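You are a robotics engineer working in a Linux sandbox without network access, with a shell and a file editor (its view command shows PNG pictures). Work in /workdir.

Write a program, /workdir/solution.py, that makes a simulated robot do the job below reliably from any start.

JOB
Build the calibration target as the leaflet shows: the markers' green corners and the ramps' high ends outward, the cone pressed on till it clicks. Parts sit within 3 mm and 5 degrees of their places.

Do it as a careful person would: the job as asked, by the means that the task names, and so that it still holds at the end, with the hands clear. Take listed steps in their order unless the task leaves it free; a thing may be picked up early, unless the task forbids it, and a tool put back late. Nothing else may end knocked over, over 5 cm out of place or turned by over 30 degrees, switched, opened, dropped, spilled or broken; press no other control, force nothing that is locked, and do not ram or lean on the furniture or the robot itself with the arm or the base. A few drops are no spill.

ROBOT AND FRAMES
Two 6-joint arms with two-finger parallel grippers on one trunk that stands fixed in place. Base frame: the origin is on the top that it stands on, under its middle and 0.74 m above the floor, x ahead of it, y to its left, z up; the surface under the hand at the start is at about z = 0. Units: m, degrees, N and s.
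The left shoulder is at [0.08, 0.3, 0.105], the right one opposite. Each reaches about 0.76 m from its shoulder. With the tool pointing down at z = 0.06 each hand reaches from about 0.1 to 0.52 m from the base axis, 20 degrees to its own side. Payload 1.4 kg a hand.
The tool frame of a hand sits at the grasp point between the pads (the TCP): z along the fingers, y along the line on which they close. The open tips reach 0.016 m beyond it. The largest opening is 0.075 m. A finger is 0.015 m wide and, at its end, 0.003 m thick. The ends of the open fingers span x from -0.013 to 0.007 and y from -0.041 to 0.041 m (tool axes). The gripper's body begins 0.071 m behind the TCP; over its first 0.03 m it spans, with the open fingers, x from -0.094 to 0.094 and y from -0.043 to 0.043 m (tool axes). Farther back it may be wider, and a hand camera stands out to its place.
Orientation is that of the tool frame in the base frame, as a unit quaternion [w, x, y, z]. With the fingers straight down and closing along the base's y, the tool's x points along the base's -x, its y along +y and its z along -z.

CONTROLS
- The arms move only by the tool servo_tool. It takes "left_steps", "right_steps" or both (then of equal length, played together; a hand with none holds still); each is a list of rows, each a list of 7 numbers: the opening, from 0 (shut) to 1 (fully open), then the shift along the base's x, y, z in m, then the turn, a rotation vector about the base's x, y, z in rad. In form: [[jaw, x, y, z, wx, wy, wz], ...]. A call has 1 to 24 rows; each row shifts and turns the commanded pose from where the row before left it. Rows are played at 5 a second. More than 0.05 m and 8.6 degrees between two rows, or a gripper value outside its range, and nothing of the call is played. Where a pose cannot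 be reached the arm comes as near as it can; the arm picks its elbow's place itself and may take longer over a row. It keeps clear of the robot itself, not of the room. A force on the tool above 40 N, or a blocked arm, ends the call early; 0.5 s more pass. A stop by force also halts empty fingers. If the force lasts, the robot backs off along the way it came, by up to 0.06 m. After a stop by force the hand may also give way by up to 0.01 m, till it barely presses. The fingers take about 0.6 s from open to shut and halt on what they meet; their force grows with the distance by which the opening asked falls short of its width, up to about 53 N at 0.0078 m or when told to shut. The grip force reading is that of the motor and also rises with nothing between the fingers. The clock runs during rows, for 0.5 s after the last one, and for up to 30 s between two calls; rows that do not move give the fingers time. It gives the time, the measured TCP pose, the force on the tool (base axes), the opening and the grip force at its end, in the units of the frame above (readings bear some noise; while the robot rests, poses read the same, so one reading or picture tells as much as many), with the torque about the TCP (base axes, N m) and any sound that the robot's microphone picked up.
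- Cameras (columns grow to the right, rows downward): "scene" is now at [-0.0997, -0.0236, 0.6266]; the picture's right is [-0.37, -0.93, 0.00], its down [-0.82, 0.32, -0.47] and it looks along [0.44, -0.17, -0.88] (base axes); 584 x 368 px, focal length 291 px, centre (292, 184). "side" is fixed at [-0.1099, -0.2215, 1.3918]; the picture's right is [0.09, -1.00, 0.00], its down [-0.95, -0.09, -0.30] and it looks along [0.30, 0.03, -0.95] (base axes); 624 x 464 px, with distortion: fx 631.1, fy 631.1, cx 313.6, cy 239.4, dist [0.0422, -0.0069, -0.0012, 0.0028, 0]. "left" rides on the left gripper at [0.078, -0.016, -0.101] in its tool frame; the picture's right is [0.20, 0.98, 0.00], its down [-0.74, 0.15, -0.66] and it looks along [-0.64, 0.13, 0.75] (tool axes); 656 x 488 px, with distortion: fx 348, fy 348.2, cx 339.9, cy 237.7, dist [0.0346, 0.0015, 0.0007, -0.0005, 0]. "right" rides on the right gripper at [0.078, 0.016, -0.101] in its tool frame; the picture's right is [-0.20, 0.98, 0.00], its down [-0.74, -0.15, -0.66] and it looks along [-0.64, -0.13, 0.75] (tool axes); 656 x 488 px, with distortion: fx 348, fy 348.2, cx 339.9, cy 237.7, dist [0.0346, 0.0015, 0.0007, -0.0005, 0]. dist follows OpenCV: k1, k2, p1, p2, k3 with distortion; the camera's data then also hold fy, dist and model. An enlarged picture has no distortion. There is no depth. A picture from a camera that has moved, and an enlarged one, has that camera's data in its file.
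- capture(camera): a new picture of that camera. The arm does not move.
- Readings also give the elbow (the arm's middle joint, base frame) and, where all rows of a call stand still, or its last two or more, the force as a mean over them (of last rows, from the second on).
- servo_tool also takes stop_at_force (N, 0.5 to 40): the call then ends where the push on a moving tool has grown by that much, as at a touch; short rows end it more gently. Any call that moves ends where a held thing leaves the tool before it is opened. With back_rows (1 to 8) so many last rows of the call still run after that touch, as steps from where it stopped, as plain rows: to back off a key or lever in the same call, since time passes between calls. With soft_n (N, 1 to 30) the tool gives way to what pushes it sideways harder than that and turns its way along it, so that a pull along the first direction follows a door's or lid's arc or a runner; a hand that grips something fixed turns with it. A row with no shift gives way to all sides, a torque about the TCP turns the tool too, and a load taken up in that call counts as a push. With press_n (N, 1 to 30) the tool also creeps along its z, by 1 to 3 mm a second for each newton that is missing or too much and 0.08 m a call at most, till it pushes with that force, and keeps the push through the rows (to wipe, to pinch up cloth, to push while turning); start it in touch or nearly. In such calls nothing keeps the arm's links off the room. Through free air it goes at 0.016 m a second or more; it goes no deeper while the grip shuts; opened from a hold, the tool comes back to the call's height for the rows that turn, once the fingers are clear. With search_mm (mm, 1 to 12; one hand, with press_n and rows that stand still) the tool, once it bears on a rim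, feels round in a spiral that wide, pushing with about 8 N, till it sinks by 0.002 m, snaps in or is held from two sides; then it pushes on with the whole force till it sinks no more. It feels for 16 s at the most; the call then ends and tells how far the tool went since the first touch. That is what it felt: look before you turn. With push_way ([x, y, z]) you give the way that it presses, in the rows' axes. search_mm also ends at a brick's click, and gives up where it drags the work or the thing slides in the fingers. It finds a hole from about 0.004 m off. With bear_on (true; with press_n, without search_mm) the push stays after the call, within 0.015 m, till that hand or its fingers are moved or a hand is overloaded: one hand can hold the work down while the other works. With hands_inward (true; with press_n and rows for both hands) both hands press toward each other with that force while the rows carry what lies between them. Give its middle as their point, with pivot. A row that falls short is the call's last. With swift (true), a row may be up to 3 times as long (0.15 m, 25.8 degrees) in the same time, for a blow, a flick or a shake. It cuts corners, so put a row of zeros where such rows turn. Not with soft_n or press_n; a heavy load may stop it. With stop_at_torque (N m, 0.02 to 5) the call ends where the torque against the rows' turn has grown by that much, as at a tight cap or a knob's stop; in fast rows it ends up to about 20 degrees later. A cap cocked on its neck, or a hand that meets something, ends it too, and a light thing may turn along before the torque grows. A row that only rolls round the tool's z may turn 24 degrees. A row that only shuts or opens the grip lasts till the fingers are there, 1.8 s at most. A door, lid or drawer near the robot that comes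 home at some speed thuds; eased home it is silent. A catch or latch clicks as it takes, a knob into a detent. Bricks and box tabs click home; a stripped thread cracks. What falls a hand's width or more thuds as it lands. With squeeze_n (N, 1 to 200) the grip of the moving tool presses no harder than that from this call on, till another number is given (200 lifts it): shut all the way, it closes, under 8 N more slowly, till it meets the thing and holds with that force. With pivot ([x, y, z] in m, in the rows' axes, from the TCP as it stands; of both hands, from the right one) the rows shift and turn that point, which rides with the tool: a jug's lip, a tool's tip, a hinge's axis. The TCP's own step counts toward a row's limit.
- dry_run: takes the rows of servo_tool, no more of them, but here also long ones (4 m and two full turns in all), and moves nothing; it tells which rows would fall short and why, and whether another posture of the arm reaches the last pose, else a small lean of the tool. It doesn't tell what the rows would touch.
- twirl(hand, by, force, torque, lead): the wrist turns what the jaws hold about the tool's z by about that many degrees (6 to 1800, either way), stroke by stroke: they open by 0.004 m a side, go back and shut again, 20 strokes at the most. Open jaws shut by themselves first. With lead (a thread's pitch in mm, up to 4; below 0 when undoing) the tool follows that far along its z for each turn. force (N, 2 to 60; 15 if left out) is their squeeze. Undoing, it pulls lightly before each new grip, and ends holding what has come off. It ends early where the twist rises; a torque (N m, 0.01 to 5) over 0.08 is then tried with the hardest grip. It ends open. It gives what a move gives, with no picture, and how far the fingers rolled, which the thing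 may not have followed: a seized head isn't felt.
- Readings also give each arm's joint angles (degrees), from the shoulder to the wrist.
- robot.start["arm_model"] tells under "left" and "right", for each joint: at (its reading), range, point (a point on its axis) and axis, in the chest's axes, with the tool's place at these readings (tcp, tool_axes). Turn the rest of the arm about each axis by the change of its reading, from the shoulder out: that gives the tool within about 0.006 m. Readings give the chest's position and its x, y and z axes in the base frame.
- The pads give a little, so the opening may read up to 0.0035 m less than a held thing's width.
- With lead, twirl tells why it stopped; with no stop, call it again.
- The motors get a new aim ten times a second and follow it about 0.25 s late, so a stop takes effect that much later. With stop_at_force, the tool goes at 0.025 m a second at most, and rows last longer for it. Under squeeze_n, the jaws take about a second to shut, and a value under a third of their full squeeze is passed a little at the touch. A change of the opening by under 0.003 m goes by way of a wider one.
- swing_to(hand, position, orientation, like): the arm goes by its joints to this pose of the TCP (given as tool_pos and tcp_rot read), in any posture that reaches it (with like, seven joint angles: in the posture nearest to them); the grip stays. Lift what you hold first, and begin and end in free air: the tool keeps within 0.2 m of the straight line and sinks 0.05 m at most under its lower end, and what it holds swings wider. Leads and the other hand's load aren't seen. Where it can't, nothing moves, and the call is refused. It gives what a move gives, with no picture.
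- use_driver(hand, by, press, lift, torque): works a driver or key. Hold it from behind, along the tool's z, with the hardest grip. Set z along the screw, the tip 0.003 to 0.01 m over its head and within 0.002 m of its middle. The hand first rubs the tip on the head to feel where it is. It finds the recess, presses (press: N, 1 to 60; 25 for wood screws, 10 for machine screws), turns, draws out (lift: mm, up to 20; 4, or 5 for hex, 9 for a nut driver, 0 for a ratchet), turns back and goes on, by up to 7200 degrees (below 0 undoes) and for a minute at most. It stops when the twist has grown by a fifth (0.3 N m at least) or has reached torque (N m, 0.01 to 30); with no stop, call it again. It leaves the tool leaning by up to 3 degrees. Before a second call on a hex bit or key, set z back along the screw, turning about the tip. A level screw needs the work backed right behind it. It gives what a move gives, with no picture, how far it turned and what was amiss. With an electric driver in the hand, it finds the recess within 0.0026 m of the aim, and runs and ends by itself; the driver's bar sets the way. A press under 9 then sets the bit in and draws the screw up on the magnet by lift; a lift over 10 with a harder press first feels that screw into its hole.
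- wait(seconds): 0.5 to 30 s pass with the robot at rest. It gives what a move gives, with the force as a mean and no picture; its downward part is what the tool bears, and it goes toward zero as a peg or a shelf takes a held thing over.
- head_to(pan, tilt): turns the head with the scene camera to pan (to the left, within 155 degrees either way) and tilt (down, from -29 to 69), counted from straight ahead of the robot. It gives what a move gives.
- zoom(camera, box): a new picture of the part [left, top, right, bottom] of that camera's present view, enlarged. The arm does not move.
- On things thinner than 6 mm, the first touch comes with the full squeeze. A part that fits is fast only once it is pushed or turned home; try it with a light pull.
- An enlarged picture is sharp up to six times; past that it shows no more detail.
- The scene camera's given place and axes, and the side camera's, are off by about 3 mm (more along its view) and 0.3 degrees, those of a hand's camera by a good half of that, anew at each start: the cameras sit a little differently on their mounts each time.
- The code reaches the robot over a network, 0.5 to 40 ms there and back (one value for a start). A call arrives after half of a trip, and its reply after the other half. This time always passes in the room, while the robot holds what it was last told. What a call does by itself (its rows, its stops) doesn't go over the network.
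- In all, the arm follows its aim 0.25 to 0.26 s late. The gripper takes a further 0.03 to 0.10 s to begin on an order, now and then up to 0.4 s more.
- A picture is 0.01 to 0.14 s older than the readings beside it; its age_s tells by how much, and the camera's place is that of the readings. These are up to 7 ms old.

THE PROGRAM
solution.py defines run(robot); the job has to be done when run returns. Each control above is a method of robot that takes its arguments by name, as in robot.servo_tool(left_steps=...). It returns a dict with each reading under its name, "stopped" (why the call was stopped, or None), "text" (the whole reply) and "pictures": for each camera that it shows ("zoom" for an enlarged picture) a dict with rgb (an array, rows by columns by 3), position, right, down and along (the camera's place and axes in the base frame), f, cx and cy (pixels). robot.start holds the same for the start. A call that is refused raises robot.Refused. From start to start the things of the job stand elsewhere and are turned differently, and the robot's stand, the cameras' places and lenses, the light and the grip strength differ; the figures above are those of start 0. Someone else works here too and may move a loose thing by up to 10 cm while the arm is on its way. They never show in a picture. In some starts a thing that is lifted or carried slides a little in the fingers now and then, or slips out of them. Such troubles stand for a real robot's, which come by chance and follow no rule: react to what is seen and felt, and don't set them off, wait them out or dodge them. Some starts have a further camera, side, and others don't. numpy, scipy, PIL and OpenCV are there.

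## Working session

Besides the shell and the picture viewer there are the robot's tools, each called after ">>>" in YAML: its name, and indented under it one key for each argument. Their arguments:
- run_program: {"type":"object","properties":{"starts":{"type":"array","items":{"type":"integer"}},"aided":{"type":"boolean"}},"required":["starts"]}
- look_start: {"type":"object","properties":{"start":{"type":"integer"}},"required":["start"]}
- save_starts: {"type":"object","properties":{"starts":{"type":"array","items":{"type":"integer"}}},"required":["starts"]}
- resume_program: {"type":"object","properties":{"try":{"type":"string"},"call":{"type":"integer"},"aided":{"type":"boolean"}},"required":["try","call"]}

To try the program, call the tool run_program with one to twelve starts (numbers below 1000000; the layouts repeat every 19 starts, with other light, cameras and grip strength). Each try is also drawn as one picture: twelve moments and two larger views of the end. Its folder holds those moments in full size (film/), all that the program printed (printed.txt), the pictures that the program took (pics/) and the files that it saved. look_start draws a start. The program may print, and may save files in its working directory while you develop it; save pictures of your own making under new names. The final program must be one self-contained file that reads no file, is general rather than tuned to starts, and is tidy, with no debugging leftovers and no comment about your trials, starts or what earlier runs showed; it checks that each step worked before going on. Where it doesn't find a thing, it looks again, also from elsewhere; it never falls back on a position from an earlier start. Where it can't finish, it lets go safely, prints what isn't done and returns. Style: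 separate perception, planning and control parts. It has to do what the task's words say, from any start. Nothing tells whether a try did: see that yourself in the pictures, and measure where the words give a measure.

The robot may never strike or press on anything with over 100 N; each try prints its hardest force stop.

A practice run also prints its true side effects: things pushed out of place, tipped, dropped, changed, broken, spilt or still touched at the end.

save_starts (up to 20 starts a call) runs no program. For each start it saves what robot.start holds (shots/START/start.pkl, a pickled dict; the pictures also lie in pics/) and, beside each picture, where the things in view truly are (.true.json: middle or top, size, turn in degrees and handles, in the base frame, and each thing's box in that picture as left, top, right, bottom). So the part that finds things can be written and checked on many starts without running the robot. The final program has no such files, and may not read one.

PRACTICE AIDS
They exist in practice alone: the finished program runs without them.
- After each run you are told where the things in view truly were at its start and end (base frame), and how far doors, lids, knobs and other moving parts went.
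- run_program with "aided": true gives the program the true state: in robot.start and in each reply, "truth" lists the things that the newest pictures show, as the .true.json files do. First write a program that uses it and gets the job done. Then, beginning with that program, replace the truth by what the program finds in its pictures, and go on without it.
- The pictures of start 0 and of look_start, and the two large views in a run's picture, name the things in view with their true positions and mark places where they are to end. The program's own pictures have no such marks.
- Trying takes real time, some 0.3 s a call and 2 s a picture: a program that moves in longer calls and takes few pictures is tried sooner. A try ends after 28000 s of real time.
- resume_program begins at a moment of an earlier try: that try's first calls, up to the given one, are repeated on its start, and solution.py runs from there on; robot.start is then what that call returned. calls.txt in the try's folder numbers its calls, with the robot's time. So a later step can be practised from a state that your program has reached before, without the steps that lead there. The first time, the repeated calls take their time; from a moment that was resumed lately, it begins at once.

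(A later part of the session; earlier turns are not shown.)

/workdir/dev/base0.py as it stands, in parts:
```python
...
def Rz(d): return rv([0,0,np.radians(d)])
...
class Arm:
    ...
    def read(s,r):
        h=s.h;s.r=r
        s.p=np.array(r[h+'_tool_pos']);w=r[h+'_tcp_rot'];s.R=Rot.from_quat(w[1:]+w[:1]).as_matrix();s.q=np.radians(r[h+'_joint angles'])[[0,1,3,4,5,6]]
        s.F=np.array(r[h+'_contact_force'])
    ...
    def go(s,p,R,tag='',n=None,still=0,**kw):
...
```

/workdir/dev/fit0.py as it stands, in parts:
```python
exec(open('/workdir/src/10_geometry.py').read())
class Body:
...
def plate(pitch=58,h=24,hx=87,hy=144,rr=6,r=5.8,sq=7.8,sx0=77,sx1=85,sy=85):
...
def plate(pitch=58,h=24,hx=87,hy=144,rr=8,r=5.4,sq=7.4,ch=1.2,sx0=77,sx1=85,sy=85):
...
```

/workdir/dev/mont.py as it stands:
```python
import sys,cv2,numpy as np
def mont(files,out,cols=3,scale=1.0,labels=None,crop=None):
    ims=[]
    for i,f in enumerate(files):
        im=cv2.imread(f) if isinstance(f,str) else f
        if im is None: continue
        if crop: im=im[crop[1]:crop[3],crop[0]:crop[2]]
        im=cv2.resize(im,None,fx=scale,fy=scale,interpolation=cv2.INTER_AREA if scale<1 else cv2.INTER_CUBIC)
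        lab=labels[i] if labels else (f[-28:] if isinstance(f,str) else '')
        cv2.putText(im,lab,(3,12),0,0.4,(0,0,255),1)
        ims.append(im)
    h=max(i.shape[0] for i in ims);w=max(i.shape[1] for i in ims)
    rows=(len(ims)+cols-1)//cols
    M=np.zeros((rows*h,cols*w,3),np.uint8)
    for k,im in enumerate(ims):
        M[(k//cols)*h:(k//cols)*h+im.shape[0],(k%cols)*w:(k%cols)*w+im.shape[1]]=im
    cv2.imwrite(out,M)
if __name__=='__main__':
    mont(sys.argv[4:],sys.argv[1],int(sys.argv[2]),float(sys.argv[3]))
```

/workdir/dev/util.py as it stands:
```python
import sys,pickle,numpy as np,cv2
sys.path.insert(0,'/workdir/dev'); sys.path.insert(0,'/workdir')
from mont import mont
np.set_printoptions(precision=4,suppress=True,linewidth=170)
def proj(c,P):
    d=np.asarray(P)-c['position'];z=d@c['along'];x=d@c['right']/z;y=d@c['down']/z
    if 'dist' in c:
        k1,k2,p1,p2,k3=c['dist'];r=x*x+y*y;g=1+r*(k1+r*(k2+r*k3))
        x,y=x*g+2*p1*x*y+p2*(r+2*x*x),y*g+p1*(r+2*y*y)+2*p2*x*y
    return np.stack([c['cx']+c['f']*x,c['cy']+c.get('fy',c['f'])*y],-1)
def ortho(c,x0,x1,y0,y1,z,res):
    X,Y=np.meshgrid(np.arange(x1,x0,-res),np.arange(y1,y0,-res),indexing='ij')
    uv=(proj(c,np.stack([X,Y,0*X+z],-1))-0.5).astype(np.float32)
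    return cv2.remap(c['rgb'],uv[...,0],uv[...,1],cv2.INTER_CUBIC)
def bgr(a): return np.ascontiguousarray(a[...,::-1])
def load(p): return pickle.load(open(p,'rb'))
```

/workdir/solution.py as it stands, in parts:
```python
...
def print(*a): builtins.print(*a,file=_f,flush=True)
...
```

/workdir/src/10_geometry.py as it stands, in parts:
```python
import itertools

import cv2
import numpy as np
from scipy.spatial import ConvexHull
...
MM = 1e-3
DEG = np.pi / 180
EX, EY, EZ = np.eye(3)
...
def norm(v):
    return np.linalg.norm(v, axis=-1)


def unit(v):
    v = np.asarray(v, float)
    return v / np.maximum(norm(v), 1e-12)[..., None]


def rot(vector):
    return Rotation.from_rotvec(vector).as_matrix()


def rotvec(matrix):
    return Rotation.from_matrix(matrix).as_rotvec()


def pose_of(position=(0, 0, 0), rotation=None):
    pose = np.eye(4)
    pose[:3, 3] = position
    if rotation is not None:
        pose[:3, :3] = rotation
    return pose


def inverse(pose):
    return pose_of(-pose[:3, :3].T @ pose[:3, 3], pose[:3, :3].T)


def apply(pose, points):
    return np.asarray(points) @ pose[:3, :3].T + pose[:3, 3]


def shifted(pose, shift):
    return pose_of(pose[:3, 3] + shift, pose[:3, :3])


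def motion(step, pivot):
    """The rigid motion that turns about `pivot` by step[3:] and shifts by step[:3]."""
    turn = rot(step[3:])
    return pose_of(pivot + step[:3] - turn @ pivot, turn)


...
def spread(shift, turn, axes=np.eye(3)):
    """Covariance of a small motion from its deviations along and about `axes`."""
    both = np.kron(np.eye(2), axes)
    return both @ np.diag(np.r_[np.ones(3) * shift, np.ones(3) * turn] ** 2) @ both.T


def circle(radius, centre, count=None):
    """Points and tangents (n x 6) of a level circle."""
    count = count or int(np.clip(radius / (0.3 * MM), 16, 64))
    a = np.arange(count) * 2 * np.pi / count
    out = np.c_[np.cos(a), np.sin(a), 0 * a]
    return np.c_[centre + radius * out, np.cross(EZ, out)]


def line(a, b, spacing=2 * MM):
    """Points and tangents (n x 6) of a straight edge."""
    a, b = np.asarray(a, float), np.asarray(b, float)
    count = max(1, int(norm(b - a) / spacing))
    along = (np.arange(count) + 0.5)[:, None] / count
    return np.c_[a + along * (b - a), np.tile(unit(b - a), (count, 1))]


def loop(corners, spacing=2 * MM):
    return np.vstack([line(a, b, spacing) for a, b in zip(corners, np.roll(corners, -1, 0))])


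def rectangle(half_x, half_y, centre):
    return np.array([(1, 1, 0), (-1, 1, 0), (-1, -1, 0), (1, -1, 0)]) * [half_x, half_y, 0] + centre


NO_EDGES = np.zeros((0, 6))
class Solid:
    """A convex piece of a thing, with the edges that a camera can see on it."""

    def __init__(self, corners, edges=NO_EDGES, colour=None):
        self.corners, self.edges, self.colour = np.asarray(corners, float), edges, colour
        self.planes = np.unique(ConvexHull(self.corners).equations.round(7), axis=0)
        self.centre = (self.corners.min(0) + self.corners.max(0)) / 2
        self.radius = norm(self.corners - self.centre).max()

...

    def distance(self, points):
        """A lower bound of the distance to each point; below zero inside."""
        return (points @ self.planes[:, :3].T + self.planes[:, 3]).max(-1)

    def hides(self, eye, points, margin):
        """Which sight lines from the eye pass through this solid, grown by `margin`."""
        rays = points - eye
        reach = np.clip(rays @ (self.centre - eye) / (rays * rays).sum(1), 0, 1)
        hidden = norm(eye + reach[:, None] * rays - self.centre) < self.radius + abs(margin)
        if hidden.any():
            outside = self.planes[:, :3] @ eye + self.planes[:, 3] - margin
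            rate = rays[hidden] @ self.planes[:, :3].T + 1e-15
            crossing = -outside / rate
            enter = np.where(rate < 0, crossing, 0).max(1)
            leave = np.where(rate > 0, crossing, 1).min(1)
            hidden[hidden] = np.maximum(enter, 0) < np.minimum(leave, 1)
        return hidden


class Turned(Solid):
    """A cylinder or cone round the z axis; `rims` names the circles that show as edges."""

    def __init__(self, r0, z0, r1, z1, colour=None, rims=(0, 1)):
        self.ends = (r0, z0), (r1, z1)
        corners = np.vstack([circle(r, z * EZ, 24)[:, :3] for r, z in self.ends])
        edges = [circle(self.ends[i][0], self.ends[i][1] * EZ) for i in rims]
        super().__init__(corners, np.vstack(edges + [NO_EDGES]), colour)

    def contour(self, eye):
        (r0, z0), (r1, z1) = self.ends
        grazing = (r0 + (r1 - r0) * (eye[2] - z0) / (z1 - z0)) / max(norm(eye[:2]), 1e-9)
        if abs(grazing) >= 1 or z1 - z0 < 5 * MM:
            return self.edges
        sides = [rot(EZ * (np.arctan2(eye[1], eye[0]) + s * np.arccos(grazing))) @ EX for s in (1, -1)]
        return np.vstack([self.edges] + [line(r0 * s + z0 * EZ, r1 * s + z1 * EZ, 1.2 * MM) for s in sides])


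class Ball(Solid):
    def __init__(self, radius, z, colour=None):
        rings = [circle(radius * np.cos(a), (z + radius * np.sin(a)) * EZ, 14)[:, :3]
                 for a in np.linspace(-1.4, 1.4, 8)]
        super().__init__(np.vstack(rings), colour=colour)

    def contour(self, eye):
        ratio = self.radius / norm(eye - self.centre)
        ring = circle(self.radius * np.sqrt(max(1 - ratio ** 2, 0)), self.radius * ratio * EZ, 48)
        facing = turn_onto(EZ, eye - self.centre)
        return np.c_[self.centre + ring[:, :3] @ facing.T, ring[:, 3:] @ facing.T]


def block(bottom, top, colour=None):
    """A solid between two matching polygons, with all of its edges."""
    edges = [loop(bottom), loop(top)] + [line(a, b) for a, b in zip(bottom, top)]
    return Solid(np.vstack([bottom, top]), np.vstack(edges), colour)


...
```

View /workdir/view/a.png

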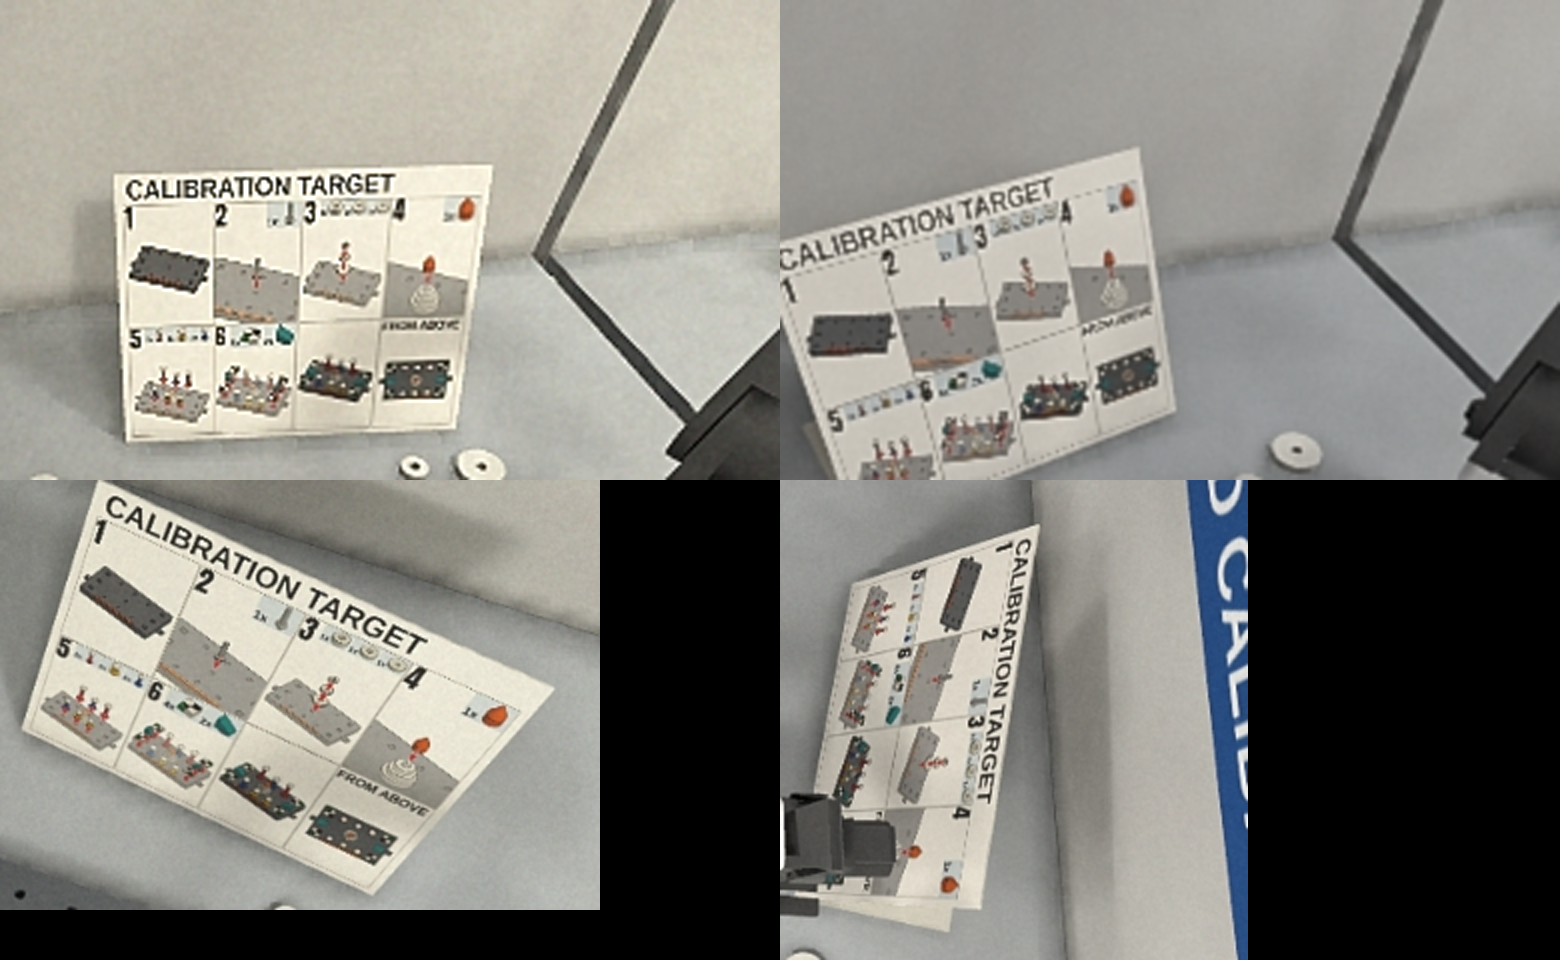

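```bash
cd /workdir; python3 - <<'E'
import sys; sys.path.insert(0,'dev')
from util import *
from scipy.optimize import least_squares
S=load('shots/8/start.pkl')['pictures']
a=np.array([(126,441),(456,428),(492,165),(114,174),(168,268),(335,378),(416,381),(466,209)])/3+[240,10]
b=(np.array([(22,729),(374,894),(554,688),(97,481),(126,603),(262,788),(352,836),(494,717)])-[0,480])/2+[300,0]
P=np.array([least_squares(lambda x:np.r_[proj(S['scene'],x)-u,proj(S['side'],x)-v],[0.5,-0.2,0.1]).x for u,v in zip(a,b)])
print(P)
o=(P[0]+P[1])/2;y=P[0]-P[1];y[2]=0;y/=np.linalg.norm(y);x=np.cross(y,[0,0,1]);o[2]=0
print((P-o)@np.c_[x,y,[0,0,1]])
c=load('shots/6/start.pkl')['pictures']['side']
for u in ((949,931),(853,583),(1033,560),(1062,920)):
    u=(np.array(u)-[780,480])/2+[390,100]
    print(least_squares(lambda x:proj(c,np.r_[x,0])-u,[0.5,-0.2]).x)
for u in ((981,908),(1038,524)):
    u=(np.array(u)-[780,480])/2+[390,100]
    print(least_squares(lambda x:proj(c,np.r_[x,0.27])-u,[0.5,-0.2]).x)
c=load('shots/0/start.pkl')['pictures']['side']
for u in ((24,385),(589,437),(578,70),(98,33),(210,368),(307,370),(401,345)):
    print(u,least_squares(lambda x:proj(c,np.r_[x,0])-u,[0.5,-0.2]).x)
E
```

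```text
[[ 0.5197 -0.0812  0.0046]
 [ 0.4691 -0.5002  0.0036]
 [ 0.6182 -0.5174  0.2631]
 [ 0.6668 -0.0994  0.2659]
 [ 0.6128 -0.152   0.1798]
 [ 0.5221 -0.3423  0.0657]
 [ 0.5065 -0.4458  0.0575]
 [ 0.5955 -0.4899  0.227 ]]
[[ 0.      0.211   0.0046]
 [ 0.     -0.211   0.0036]
 [ 0.1501 -0.2102  0.2631]
 [ 0.1482  0.2106  0.2659]
 [ 0.1008  0.1519  0.1798]
 [ 0.0337 -0.0479  0.0657]
 [ 0.0306 -0.1526  0.0575]
 [ 0.1243 -0.1857  0.227 ]]
[ 0.6795 -0.3684]
[0.5807 0.0838]
[0.8163 0.1143]
[ 0.8176 -0.3546]
[ 0.637 -0.361]
[0.7226 0.0472]
(24, 385) [-0.0617  0.4064]
(589, 437) [-0.0549 -0.7906]
(578, 70) [ 0.8204 -0.7938]
(98, 33) [0.8182 0.4177]
(210, 368) [0.0093 0.0155]
(307, 370) [ 0.0246 -0.1945]
(401, 345) [ 0.0976 -0.3943]
```

```bash
cd /workdir
python3 - <<'E'
s=open('/workdir/src/10_geometry.py').read()
a=s.index('    def distance(self, points):');b=s.index('    def hides(self')
s=s[:a]+'''    def skin(self, spacing):
        """Points spread over the surface, with their outward normals (n x 6)."""
        hull, pieces = ConvexHull(self.corners), []
        for triangle, plane in zip(self.corners[hull.simplices], hull.equations):
            n = int(2 * norm(triangle - np.roll(triangle, 1, 0)).max() / spacing) + 1
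            i, j = np.tril_indices(n + 1)
            points = np.c_[j, i - j, n - i] @ triangle / n
            pieces.append(np.c_[points, np.tile(plane[:3], (len(points), 1))])
        skin = np.vstack(pieces)
        return skin[np.unique(np.round(skin[:, :3] / spacing), axis=0, return_index=True)[1]]

    def top(self, xy, pose):
        """Height of the upper surface over each ground point; zero beside the solid."""
        normals = self.planes[:, :3] @ pose[:3, :3].T
        rise = np.where(np.abs(normals[:, 2]) < 1e-6, -1e-6, normals[:, 2])
        level = -(xy @ normals[:, :2].T + self.planes[:, 3] - normals @ pose[:3, 3]) / rise
        upper, lower = level[..., rise > 0].min(-1), level[..., rise < 0].max(-1)
        return np.where(upper >= lower, upper, 0)

'''+s[b:]
s=s.replace("import itertools\n\n","import itertools\nfrom collections import namedtuple\n\n")
s=s.replace("edges=NO_EDGES, colour=None):\n        self.corners, self.edges, self.colour = np.asarray(corners, float), edges, colour","edges=NO_EDGES):\n        self.corners, self.edges = np.asarray(corners, float), edges")
s=s.replace(", colour=None","").replace(", colour=colour","").replace(", colour)",")")
s=s.replace('''        self.ends = (r0, z0), (r1, z1)
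''','''        self.ends = (r0 * MM, z0 * MM), (r1 * MM, z1 * MM)
''').replace('A cylinder or cone round the z axis;','A cylinder or cone round the z axis (sizes in mm);')
s=s.replace('''class Ball(Solid):
    def __init__(self, radius, z):
        rings = [circle(radius * np.cos(a), (z + radius * np.sin(a)) * EZ, 14)[:, :3]
                 for a in np.linspace(-1.4, 1.4, 8)]''','''class Ball(Solid):
    """A ball on the z axis (sizes in mm)."""

    def __init__(self, radius, z):
        rings = [circle(radius * np.cos(a), (z + radius * np.sin(a)) * EZ, 16)[:, :3] * MM
                 for a in np.linspace(-1.45, 1.45, 9)]''')
a=s.index('def block(')
s=s[:a]+'''def block(bottom, top):
    """A solid between two matching polygons (in mm), with all of its edges."""
    bottom, top = np.array(bottom) * MM, np.array(top) * MM
    edges = [loop(bottom), loop(top)] + [line(a, b) for a, b in zip(bottom, top)]
    return Solid(np.vstack([bottom, top]), np.vstack(edges))


def box(half_x, half_y, z0, z1, x=0, y=0):
    return block(rectangle(half_x, half_y, [x, y, z0]), rectangle(half_x, half_y, [x, y, z1]))


def slab(half_x, half_y, height, rounding):
    """A plate with rounded corners (sizes in mm); its upper rim is the edge."""
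    rim = []
    for quarter, centre in enumerate(rectangle(half_x - rounding, half_y - rounding, height * EZ)):
        rim += [centre + rounding * rot(EZ * (quarter + k / 3) * np.pi / 2) @ EX for k in range(4)]
    rim = np.array(rim) * MM
    return Solid(np.vstack([rim, rim * [1, 1, 0]]), loop(rim, 3 * MM))


def capsule(a, b, radius):
    directions = unit([d for d in itertools.product((-1, 0, 1), repeat=3) if any(d)])
    return Solid(np.vstack([np.add(end, radius * directions) for end in (a, b)]))
'''
open('/workdir/src/10_geometry.py','w').write(s)
E
cat > src/20_kit.py <<'E'
# ======================================================================================
# The kit: shapes of the things, and where the leaflet puts the parts
# ======================================================================================

# A way to hold a part: at `height` on its axis, `width` across, with the fingertips no lower
# than `floor`; `yaws` are the allowed turns of the tool about the axis (None: any).
Hold = namedtuple("Hold", "height width floor yaws")


def hold(height, width, floor, yaws=None):
    return Hold(height * MM, width * MM, floor * MM, yaws)


class Kind:
    """The shape and colours of a thing. A part's origin is in the face on which it sits."""

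    def __init__(self, name, solids, marks=NO_EDGES, paint=None, symmetry=360, holds=(), depth=0):
        self.name, self.solids, self.marks = name, solids, marks
        self.symmetry = symmetry * DEG      # the turn that maps it onto itself; 0 if it is round
        self.holds = holds
        self.depth = depth * MM             # how far it slides into or onto its seat
        self.corners = np.vstack([solid.corners for solid in solids])
        self.centre = (self.corners.min(0) + self.corners.max(0)) / 2
        self.radius = norm(self.corners - self.centre).max()
        self.top = self.corners[:, 2].max()
        self.swatches, self.colours = NO_EDGES, np.array([], str)
        if paint:
            self.skin = np.vstack([solid.skin(max(3 * MM, self.radius / 30)) for solid in solids])
            colours = np.array([paint(*point / MM) for point in self.skin[:, :3]])
            chosen = np.hstack([thinned(np.flatnonzero(colours == c), 70) for c in np.unique(colours)])
            self.swatches, self.colours = self.skin[chosen], colours[chosen]


class Thing:
    def __init__(self, kind, pose):
        self.kind, self.pose = kind, pose

    @property
    def centre(self):
        return apply(self.pose, self.kind.centre)

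    def placed(self, samples):
        return np.c_[apply(self.pose, samples[:, :3]), samples[:, 3:] @ self.pose[:3, :3].T]

    def contour(self, eye):
        eye = apply(inverse(self.pose), eye)
        return self.placed(np.vstack([s.contour(eye) for s in self.kind.solids] + [self.kind.marks]))

    def hides(self, eye, points, margin):
        back = inverse(self.pose)
        eye, points = apply(back, eye), apply(back, points)
        return np.any([solid.hides(eye, points, margin) for solid in self.kind.solids], 0)


def thinned(items, count):
    return items[np.linspace(0, len(items) - 1, min(count, len(items))).astype(int)]


def plain(colour):
    return lambda x, y, z: colour


PITCH, PLATE_TOP = 58 * MM, 26 * MM


def make_plate():
    """The base plate; its orange stripe runs along the front (-x) edge."""
    marks = [loop(rectangle(3.9 * MM, 86 * MM, [-81.9 * MM, 0, PLATE_TOP]), 3 * MM)]
    for row, column in itertools.product((-1, 0, 1), (-2, -1, 0, 1, 2)):
        centre = np.array([row * PITCH, column * PITCH, PLATE_TOP])
        if abs(column) == 2:
            marks.append(loop(rectangle(7.27 * MM, 7.27 * MM, centre)))
        elif row or not column:
            marks.append(circle(5.08 * MM, centre, 24))
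    return Kind("base plate", [slab(87.3, 145.7, PLATE_TOP / MM, 6)], np.vstack(marks),
                lambda x, y, z: "orange" if -85 < x < -79 and abs(y) < 84 and z > 25 else "grey")


def make_leaflet():
    """The easel; its origin is under the middle of the sheet's lower edge, and it leans to +x."""
    def on_sheet(y, up):
        return np.array([149 * up, y, 4 + 260 * up]) * MM
    sheet = np.array([on_sheet(y, up) for y, up in ((210, 0), (-210, 0), (-210, 1), (210, 1))])
    feet = rectangle(98, 210, [98, 0, 0]) * MM
    rules = [line(on_sheet(y, 0.04), on_sheet(y, 0.88), 8 * MM) for y in (-101, 0, 101)]
    return Kind("leaflet", [Solid(np.vstack([sheet, feet]), loop(sheet, 5 * MM))], np.vstack(rules))


def make_tray(name, half_x, half_y):
    return Kind(name, [slab(half_x, half_y, 18, 5)], symmetry=90 if half_x == half_y else 180)


def make_post(colour, ball):
    solids = [Turned(4.7, -12, 4.7, 0, ()), Turned(15.25, 0, 15.25, 4.2),
              Turned(7, 4.2, 7, ball - 10, ()), Ball(12.5, ball)]
    return Kind(colour + " ball post", solids, symmetry=0, holds=[hold(ball, 25, ball - 16)], depth=12,
                paint=lambda x, y, z: colour if z < ball - 11 else "grey")


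def make_disc(size, radius, depth):
    bore = np.vstack([circle(6.1 * MM, z * MM * EZ, 24) for z in (0, 12)])
    return Kind(size + " step disc", [Turned(radius - 0.25, 0, radius - 0.25, 12)], bore, plain("grey"),
                symmetry=0, holds=[hold(7, 2 * radius, 2)], depth=depth)


def make_marker():
    """A corner marker; its green corner is at +x, +y."""
    def paint(x, y, z):
        return "green" if z > 0 and min(x, y) > 1 and x + y > 19 else "grey"
    c = 17.85
    print_lines = [(-c, 0, c, 0), (0, -c, 0, c), (c, c, 0, c), (c, c, c, 0), (-c, -c, 0, -c),
                   (-c, -c, -c, 0), (c, 0.7, 0.7, c)]
    marks = [line(np.r_[ends[:2], 13.85] * MM, np.r_[ends[2:], 13.85] * MM, MM) for ends in print_lines]
    return Kind("corner marker", [box(18.85, 18.85, 0, 13.85), box(6.8, 6.8, -11, 0)], np.vstack(marks),
                paint, holds=[hold(8, 38, 2.5, (0, 90, 180, 270))], depth=11)


def make_ramp():
    """A ramp block; its high end is at +x."""
    foot = rectangle(18.83, 13.76, 0)
    slope = foot + np.where(foot[:, :1] > 0, 31.4, 9.9) * EZ
    return Kind("ramp block", [block(foot, slope), box(6.8, 6.8, -11, 0)], paint=plain("teal"),
                holds=[hold(12, 28, 3, (0, 180))], depth=11)


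PLATE, LEAFLET = make_plate(), make_leaflet()
TRAYS = [make_tray("post tray", 55, 90), make_tray("block tray", 65, 100), make_tray("spindle stand", 25, 25)]
SPINDLE = Kind("spindle", [Turned(4.7, -12, 4.7, 0, ()), Turned(11.93, 0, 11.93, 3.6),
                           Turned(5.93, 3.6, 5.93, 50.2, (1,)), Turned(5.93, 50.2, 4.15, 52.2, (1,))],
               paint=plain("grey"), symmetry=0, holds=[hold(36, 12, 18)], depth=12)
LARGE_DISC, MEDIUM_DISC, SMALL_DISC = make_disc("large", 28, 48), make_disc("medium", 22, 36), make_disc("small", 16, 24)
CONE = Kind("cone", [Turned(10.7, 0, 10.7, 12.2), Turned(10.7, 12.2, 0.6, 32, ())], paint=plain("orange"),
            symmetry=0, holds=[hold(7.5, 22, 2.5)], depth=12)
TALL_POST, MEDIUM_POST, SHORT_POST = make_post("red", 70.4), make_post("blue", 50.4), make_post("yellow", 30.4)
MARKER, RAMP = make_marker(), make_ramp()


class Seat:
    """A part's place on the plate: row (+1 is the back), column (+ is left), height and turn."""

    def __init__(self, kind, row=0, column=0, height=0, yaw=0):
        self.kind = kind
        self.name = f"{kind.name} at row {row}, column {column}"
        self.on_plate = pose_of([row * PITCH, column * PITCH, PLATE_TOP + height * MM], rot(EZ * yaw * DEG))


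# The leaflet's steps in their order; within a step the order is free.
STEPS = [
    [Seat(SPINDLE)],
    [Seat(LARGE_DISC, height=4)],
    [Seat(MEDIUM_DISC, height=16)],
    [Seat(SMALL_DISC, height=28)],
    [Seat(CONE, height=40)],
    [Seat(TALL_POST, 1, -1), Seat(SHORT_POST, -1, -1), Seat(MEDIUM_POST, 1, 0),
     Seat(TALL_POST, 1, 1), Seat(SHORT_POST, -1, 0), Seat(MEDIUM_POST, -1, 1)],
    [Seat(MARKER, 1, 2, yaw=0), Seat(MARKER, -1, 2, yaw=90), Seat(RAMP, 0, 2, yaw=90),
     Seat(MARKER, 1, -2, yaw=270), Seat(MARKER, -1, -2, yaw=180), Seat(RAMP, 0, -2, yaw=270)],
]
PART_KINDS = [seat.kind for step in STEPS for seat in step]


FULL_OPENING = 75 * MM
TIP = 15.5 * MM         # how far the fingertips reach beyond the tool's origin


def make_finger(side):
    """A finger of the shut gripper in the tool frame, from its cross sections (mm)."""
    sections = [np.array([(front, inner, z), (front, outer, z), (back, outer, z), (back, inner, z)])
                * [MM, side * MM, MM] for z, front, back, inner, outer in (
                    (14.8, 6.2, -5.9, -0.17, 2.67), (-12.2, 6.4, -29, 0.54, 7.37),
                    (-42, 7.1, -60, 3.35, 19.24), (-50, 7.1, -74, 3.5, 24), (-60, 7.1, -94, 3.5, 24))]
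    solids = [Solid(np.vstack([a, b]), np.vstack([line(p, q, 1.5 * MM) for p, q in zip(a, b)]) if k < 2 else NO_EDGES)
              for k, (a, b) in enumerate(zip(sections, sections[1:]))]
    return Kind("finger", solids, loop(sections[0], 0.7 * MM))


FINGERS = {side: make_finger(side) for side in (1, -1)}
PALM = Kind("palm", [box(51, 43, -88, -62, x=-44)])


def fingers_at(tool, opening):
    return [Thing(kind, tool @ pose_of(side * opening / 2 * EY)) for side, kind in FINGERS.items()]
E
cat > src/30_perception.py <<'E'
# ======================================================================================
# Perception: the shapes' edges and colours are matched to the pictures
# ======================================================================================

HUES = {"red": (-20, 11), "orange": (11, 35), "yellow": (35, 65), "green": (95, 158),
        "teal": (158, 200), "blue": (200, 255)}
DIRECTIONS = 8

# The outcome of a match: the motion found, its covariance, the share of the edges and of the
# colours that the picture confirms, and the share of the outline that was in sight.
Match = namedtuple("Match", "step cov edges colours seen")


def quality(match):
    return match.edges * match.colours * min(1, 0.4 + match.seen)


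class View:
    """A picture with the lens and the pose of its camera."""

    def __init__(self, picture):
        self.rgb = picture["rgb"]
        self.image = cv2.GaussianBlur(16 * np.sqrt(self.rgb.astype(np.float32) + 10), (0, 0), 0.8)
        axes = np.c_[picture["right"], picture["down"], picture["along"]]
        self.pose = pose_of(picture["position"], rot(rotvec(axes)))
        self.focal = np.array([picture["f"], picture.get("fy", picture["f"])])
        self.middle = np.array([picture["cx"], picture["cy"]]) - 0.5
        self.distortion = picture.get("dist")
        self.size = np.array(self.rgb.shape[1::-1])
        self.maps = {}

    @property
    def eye(self):
        return self.pose[:3, 3]

    def scale_at(self, point):
        """Pixels per metre at a point."""
        return self.focal[0] / max((point - self.eye) @ self.pose[:3, 2], 0.05)

    def project(self, points):
        local = (points - self.eye) @ self.pose[:3, :3]
        depth = np.maximum(local[..., 2], 1e-3)
        x, y = local[..., 0] / depth, local[..., 1] / depth
        if self.distortion is not None:
            k1, k2, p1, p2, k3 = self.distortion
            r = np.minimum(x * x + y * y, 2.5)
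            gain = 1 + r * (k1 + r * (k2 + r * k3)) + 2 * np.clip(p1 * y + p2 * x, -0.1, 0.1)
            x, y = x * gain + p2 * r, y * gain + p1 * r
        return np.stack([x, y], -1) * self.focal + self.middle

    def contains(self, pixels):
        return ((pixels > 3) & (pixels < self.size - 4)).all(-1)

    def index(self, pixels):
        """Rows and columns of pixels; those outside fall on the border."""
        whole = np.clip(pixels + 0.5, 0, self.size - 1).astype(np.int32)
        return whole[..., 1], whole[..., 0]

    def flatten(self, contour):
        """Pixels and picture normals of contour samples."""
        pixels = self.project(contour[:, :3])
        along = unit(self.project(contour[:, :3] + 1e-4 * contour[:, 3:]) - pixels)
        return pixels, along[:, ::-1] * [-1, 1]

    def unhidden(self, points, things, margin):
        free = np.ones(len(points), bool)
        for thing in things:
            if free.any():
                free[free] = ~thing.hides(self.eye, points[free], margin)
        return free

    def outline(self, things, others=None):
        """The things' contour samples in sight, and their share of all that face the camera."""
        contour = np.vstack([thing.contour(self.eye) for thing in things])
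        contour = contour[self.unhidden(contour[:, :3], things, -0.2 * MM)]
        if others is None:
            return contour, 1.0
        in_sight = self.in_sight(contour[:, :3], others)
        return contour[in_sight], in_sight.mean()

    def in_sight(self, points, others):
        free = self.contains(self.project(points))
        nearer = points + 6 * MM * unit(self.eye - points)
        free[free] = self.unhidden(nearer[free], others, 0.8 * MM)
        return free

    def swatches(self, things, others=None):
        """Surface points of the things that are in sight, and their colours."""
        samples = np.vstack([thing.placed(thing.kind.swatches) for thing in things])
        colours = np.hstack([thing.kind.colours for thing in things])
        points = samples[:, :3]
        chosen = (unit(self.eye - points) * samples[:, 3:]).sum(1) > 0.3
        chosen[chosen] = self.unhidden(points[chosen], things, -0.2 * MM)
        if others is not None:
            chosen[chosen] = self.in_sight(points[chosen], others)
        return points[chosen], colours[chosen]

    def colour_map(self, colour, slack):
        """Where the picture has this colour within `slack` pixels."""
        if "hsv" not in self.maps:
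            self.maps["hsv"] = cv2.cvtColor(cv2.blur(self.rgb, (3, 3)), cv2.COLOR_RGB2HSV)
        if (colour, slack) not in self.maps:
            hue, saturation, value = cv2.split(self.maps["hsv"])
            if colour == "grey":
                found = (saturation < 90) | (value < 40)
            else:
                low, high = HUES[colour]
                found = ((2 * hue.astype(np.int16) - low) % 360 < high - low) & (saturation > 95) & (value > 30)
            self.maps[colour, slack] = grown(found.astype(np.uint8), slack)
        return self.maps[colour, slack]

    def edge_maps(self, slack, blank=None):
        """For each direction of the normal, how clear an edge lies within `slack` pixels (0 to 255)."""
        if "edges" not in self.maps:
            gx, gy = [cv2.Sobel(self.image, -1, *order, scale=1 / 8) for order in ((1, 0), (0, 1))]
            xx, yy, xy = [cv2.transform(p, np.ones((1, 3))) for p in (gx * gx, gy * gy, gx * gy)]
            slopes = [np.sqrt(np.abs(float(np.cos(a) ** 2) * xx + float(np.sin(a) ** 2) * yy + float(np.sin(2 * a)) * xy))
                      for a in np.arange(DIRECTIONS) * np.pi / DIRECTIONS]
            self.maps["edges"] = []
            for k, slope in enumerate(slopes):
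                clear = np.maximum(slope - 1.5 * slopes[k - DIRECTIONS // 2], 0) ** 2
                self.maps["edges"].append((255 * clear / (clear + 16)).astype(np.uint8))
        keep = 1 if blank is None else 1 - blank
        return np.array([cv2.blur(grown(edges * keep, slack), (slack | 1,) * 2) for edges in self.maps["edges"]])

    def edges_near(self, pixels, normals, reach):
        """Offsets along each normal of its four clearest edges, and how clear they are (0 to 1)."""
        offsets = np.arange(-reach - 2, reach + 3.0)
        across = pixels[:, None] + offsets[:, None] * normals[:, None]
        strips = [np.float32(across + side * (normals[:, ::-1] * [1, -1])[:, None]) for side in (-1.5, 0, 1.5)]
        a, b, c = [cv2.remap(self.image, s, None, cv2.INTER_LINEAR, borderMode=cv2.BORDER_REPLICATE) for s in strips]
        profile = (a + b + c) / 3
        slope = norm(profile[:, 2:] - profile[:, :-2]) / 2
        before, here, after = slope[:, :-2], slope[:, 1:-1], slope[:, 2:]
        strength = np.where((here >= before) & (here > after), np.maximum(here - norm(c - a)[:, 2:-2] / 2, 0), 0)
        peak = np.clip(0.5 * (after - before) / np.maximum(2 * here - before - after, 1e-6), -0.5, 0.5)
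        best = np.argsort(-strength, 1)[:, :4]
        strength = np.take_along_axis(strength, best, 1)
        clarity = strength ** 2 / (strength ** 2 + 6) * np.sqrt(strength / (strength[:, :1] + 1e-6))
        return np.take_along_axis(offsets[2:-2] + peak, best, 1), clarity

    def silhouettes(self, things, slack):
        """A mask of the pixels that the things cover."""
        mask = np.zeros(self.rgb.shape[:2], np.uint8)
        for thing in things:
            for solid in thing.kind.solids:
                pixels = np.clip(self.project(apply(thing.pose, solid.corners)), -2e4, 2e4)
                cv2.fillConvexPoly(mask, cv2.convexHull(np.int32(pixels + 0.5)), 1)
        return grown(mask, slack)


def grown(image, radius):
    """The local maximum within `radius` pixels, with an empty border."""
    result = cv2.dilate(image, np.ones((2 * radius + 1,) * 2, np.uint8))
    result[[0, -1]] = 0
    result[:, [0, -1]] = 0
    return result


def moved(things, step, pivot):
    return [Thing(thing.kind, motion(step, pivot) @ thing.pose) for thing in things]


def colour_agreement(view, points, colours, slack):
    """Share of the points (... x n x 3) that show their colour, averaged over the colours."""
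    rows, columns = view.index(view.project(points))
    shares = [view.colour_map(c, slack)[rows[..., colours == c], columns[..., colours == c]].mean(-1)
              for c in np.unique(colours) if (colours == c).sum() > 2]
    return np.mean(shares, 0) if shares else np.ones(points.shape[:-2])


def rough_scores(view, things, others, place, edge_maps, slack):
    """Scores many placings at once; `place` maps points (n x 3) to their copies (m x n x 3)."""
    contour = thinned(view.outline(things, others)[0], 90)
    if not len(contour):
        return np.zeros(len(place(np.zeros((1, 3)))))
    normals = view.flatten(contour)[1]
    direction = np.round(np.arctan2(normals[:, 1], normals[:, 0]) * DIRECTIONS / np.pi).astype(int) % DIRECTIONS
    rows, columns = view.index(view.project(place(contour[:, :3])))
    points, colours = [thinned(a, 30) for a in view.swatches(things, others)]
    return edge_maps[direction, rows, columns].mean(1) / 255 * colour_agreement(view, place(points), colours, slack // 2)


def refine(view, things, others, pivot, cov, step, slack):
    """Moves the things as one, from `step` on, till their edges lie on the picture's.

    `cov` is the prior of the motion and `slack` how many pixels the start may be off.
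    """
    prior = np.linalg.inv(cov)
    for reach in (2 * slack + 4, slack + 4, 4, 3):
        contour, seen = view.outline(moved(things, step, pivot), others)
        if len(contour) < 12:
            return Match(step, cov, 0.0, 0.0, 0.0)
        contour = thinned(contour, 900)
        points = contour[:, :3]
        pixels, normals = view.flatten(contour)
        offsets, clarity = view.edges_near(pixels, normals, reach)
        rate = np.stack([((view.project(points + 1e-5 * e) - pixels) * normals).sum(1) / 1e-5 for e in np.eye(3)], 1)
        jacobian = np.c_[rate, np.cross(points - pivot - step[:3], rate)]
        change, every = np.zeros(6), np.arange(len(points))
        for blur in np.geomspace(reach / 2, max(reach / 5, 0.9), 6):
            gaps = offsets - (jacobian @ change)[:, None]
            weights = clarity * np.exp(-0.5 * (gaps / blur) ** 2)
            nearest = weights.argmax(1)
            gap, weight = gaps[every, nearest], weights[every, nearest]
            weighted = jacobian.T * weight / (2 * blur) ** 2
            information = weighted @ jacobian + prior
            change += np.linalg.solve(information, weighted @ gap - prior @ (step + change))
        step = np.r_[step[:3] + change[:3], rotvec(rot(change[3:]) @ rot(step[3:]))]
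    colours = colour_agreement(view, *view.swatches(moved(things, step, pivot), others), 2)
    return Match(step, np.linalg.inv(information), weight.mean(), float(colours), seen)


def locate(view, things, others, pivot, cov, tries=4):
    """The motion, of prior covariance `cov`, that best lays the things on the picture."""
    steps = np.random.default_rng(0).standard_normal((1000 * tries, 6)) @ (1.2 * np.linalg.cholesky(cov)).T
    turns = Rotation.from_rotvec(steps[:, 3:]).as_matrix()

    def place(points, count=None):
        return (points - pivot) @ turns[:count].transpose(0, 2, 1) + pivot + steps[:count, None, :3]

    points = thinned(view.outline(things, others)[0], 40)[:, :3]
    if len(points) < 12:
        return Match(np.zeros(6), cov, 0.0, 0.0, 0.0)
    slack = int(np.clip(np.median(norm(view.project(place(points, 50)) - view.project(points))) / 6, 1, 6))
    scores = rough_scores(view, things, others, place, view.edge_maps(slack), slack)
    starts = [np.zeros(6), *steps[np.argsort(-scores)[:tries]]]
    prior = np.linalg.inv(cov)
    matches = [refine(view, things, others, pivot, cov, start, slack) for start in starts]
    best = max(matches, key=lambda m: m.edges * m.colours - 0.002 * m.step @ prior @ m.step)
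    return refine(view, things, others, pivot, cov, best.step, 1)


def ground_heights(xy, supports):
    heights = np.zeros(len(xy))
    for support in supports:
        heights = np.maximum(heights, support.kind.solids[0].top(xy, support.pose))
    return heights


def search(view, kind, region, supports, others, rests=(np.eye(4),), count=1):
    """Looks all over a region (x and y ranges) for a thing that lies in one of its resting poses.

    It may lie on the table or on one of the `supports`; the `others` are known already and may
    hide it. Gives (thing, match) for the best places, best first.
    """
    spacing = max(2.5 * MM, kind.radius / 22)
    xy = np.stack(np.meshgrid(*[np.arange(*span, spacing) for span in region]), -1).reshape(-1, 2)
    spots = np.c_[xy, ground_heights(xy, supports)]
    spots = spots[view.contains(view.project(spots))]
    if not len(spots):
        return []
    scale = view.scale_at(spots.mean(0))
    slack = int(np.clip(round(0.6 * spacing * scale), 1, 8))
    blank = view.silhouettes(others, 1)
    for support in supports:
        for pixel in view.project(view.outline([support], [])[0][:, :3]):
            cv2.circle(blank, np.int32(pixel + 0.5).tolist(), int(2 * MM * scale), 1, -1)
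    edge_maps = view.edge_maps(slack, blank)
    hues = [colour for colour in np.unique(kind.colours) if colour in HUES]
    clues = view.colour_map(hues[0], 0) * (1 - blank) if hues else np.uint8(edge_maps.max(0) > 110)
    spots = spots[grown(clues, int(kind.radius * scale))[view.index(view.project(spots))] > 0]

    cells = np.unique(np.floor(spots[:, :2] / max(0.1, 2 * kind.radius)), axis=0, return_inverse=True)[1].ravel()
    candidates = []
    for cell, rest in itertools.product(np.unique(cells), rests):
        group = spots[cells == cell]
        middle = group.mean(0)
        span = kind.symmetry if abs(rest[2, 2]) > 0.999 else 2 * np.pi
        for yaw in np.arange(0, span + 1e-6, min(10 * DEG, 1.5 * spacing / kind.radius)):
            pose = pose_of(middle, rot(EZ * yaw)) @ rest
            scores = rough_scores(view, [Thing(kind, pose)], None,
                                  lambda points: points + (group - middle)[:, None], edge_maps, slack)
            for _ in range(count + 1):
                k = scores.argmax()
                candidates.append((scores[k], Thing(kind, shifted(pose, group[k] - middle))))
                scores[norm(group - group[k]) < 4 * spacing] = 0

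    found, tried = [], []
    for score, thing in sorted(candidates, key=lambda c: -c[0]):
        if score < 0.1 or len(tried) >= 5 * count + 5:
            break
        if sum(norm(thing.centre - centre) < 4 * spacing for centre in tried) < 4:
            tried.append(thing.centre)
            freedom = spread([3 * spacing, 3 * spacing, 0.1 * MM], np.array([0.3, 0.3, 10]) * DEG)
            match = refine(view, [thing], supports + others, thing.centre, freedom, np.zeros(6), slack)
            found.append((moved([thing], match.step, thing.centre)[0], match))
    distinct = []
    for thing, match in sorted(found, key=lambda f: -quality(f[1])):
        if all(norm(thing.centre - other.centre) > 20 * MM for other, _ in distinct):
            distinct.append((thing, match))
    return distinct


class HeadCamera:
    """The scene camera, with its pose corrected on the base plate."""

    def __init__(self, robot):
        self.robot = robot
        self.correction = np.eye(4)
        self.whole = None

    def turn_to(self, point):
        sight = point - self.robot.start["pictures"]["scene"]["position"]
        self.robot.head_to(pan=float(np.arctan2(sight[1], sight[0]) / DEG),
                           tilt=float(min(68, np.arctan2(-sight[2], norm(sight[:2])) / DEG)))
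        self.whole = self.robot.capture(camera="scene")["pictures"]["scene"]
        return self.corrected(self.whole)

    def corrected(self, picture):
        view = View(picture)
        view.pose = view.pose @ self.correction
        return view

    def look(self, points, detail):
        """A view of the points with `detail` metres to a pixel, joined from enlarged pictures."""
        whole = self.corrected(self.whole)
        pixels = whole.project(points)
        zoom = np.clip(1 / (detail * whole.scale_at(points.mean(0))), 1.2, 6)
        tile = whole.size / zoom
        low = np.clip(np.minimum(pixels.min(0), (pixels.min(0) + pixels.max(0) - tile) / 2), 0, whole.size - tile)
        high = np.clip(pixels.max(0), low + tile, whole.size)
        width, height = np.int32((high - low) * zoom)
        joined = np.zeros((height, width, 3), np.uint8)
        middle = (whole.middle + 0.5 - low) * zoom
        counts = np.ceil((high - low - tile) / (0.97 * tile) - 1e-6).astype(int) + 1
        for corner in itertools.product(*map(np.linspace, low, high - tile, counts)):
            piece = self.robot.zoom(camera="scene", box=np.r_[corner, corner + tile].tolist())["pictures"]["zoom"]
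            gain = whole.focal[0] * zoom / piece["f"]
            offset = middle - 0.5 - gain * (np.array([piece["cx"], piece["cy"]]) - 0.5)
            warped = cv2.warpAffine(piece["rgb"], np.c_[gain * np.eye(2), offset], (width, height),
                                    flags=cv2.INTER_CUBIC, borderMode=cv2.BORDER_REPLICATE)
            left, top = np.int32((corner - low) * zoom * 1.005)
            joined[top:, left:] = warped[top:, left:]
        return self.corrected({**piece, "rgb": joined, "f": whole.focal[0] * zoom, "cx": middle[0], "cy": middle[1]})
E
cat > dev/explore3.py <<'E'
import pickle,builtins
def run(robot):
    a=B['Arm'](robot,'right');D=B['D'];Rz=B['Rz']
    if a.p[1]>-0.5: a.go([0.3,-0.3,0.15],D,'up')
    else: a.go([0.16,-0.58,0.15],D,'up')
    a.go([0.06-0.16,-0.3-0.277,0.15],Rz(-120)@D,'park')
    cam=HeadCamera(robot);cam.turn_to(np.array([0.38,-0.2,0.05]))
    P=np.array([(x,y,z) for x in(0.14,0.6) for y in(-0.68,0.3) for z in(0,0.03)])
    v=cam.look(P,0.75*MM)
    pickle.dump(dict(whole=cam.whole,mos={**cam.whole,'rgb':v.rgb,'f':v.focal[0],'cx':v.middle[0]+.5,'cy':v.middle[1]+.5},truth=robot.start.get('truth')),open('log.pkl','wb'))
E
(cat src/10* src/20* src/30*; echo "B={'print':lambda *a:0};exec('''"; cat dev/base0.py; echo "''',B)"; cat dev/explore3.py) > solution.py; time python3 solution.py
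```

```text
real	0m1.413s
user	0m1.230s
sys	0m0.100s
```

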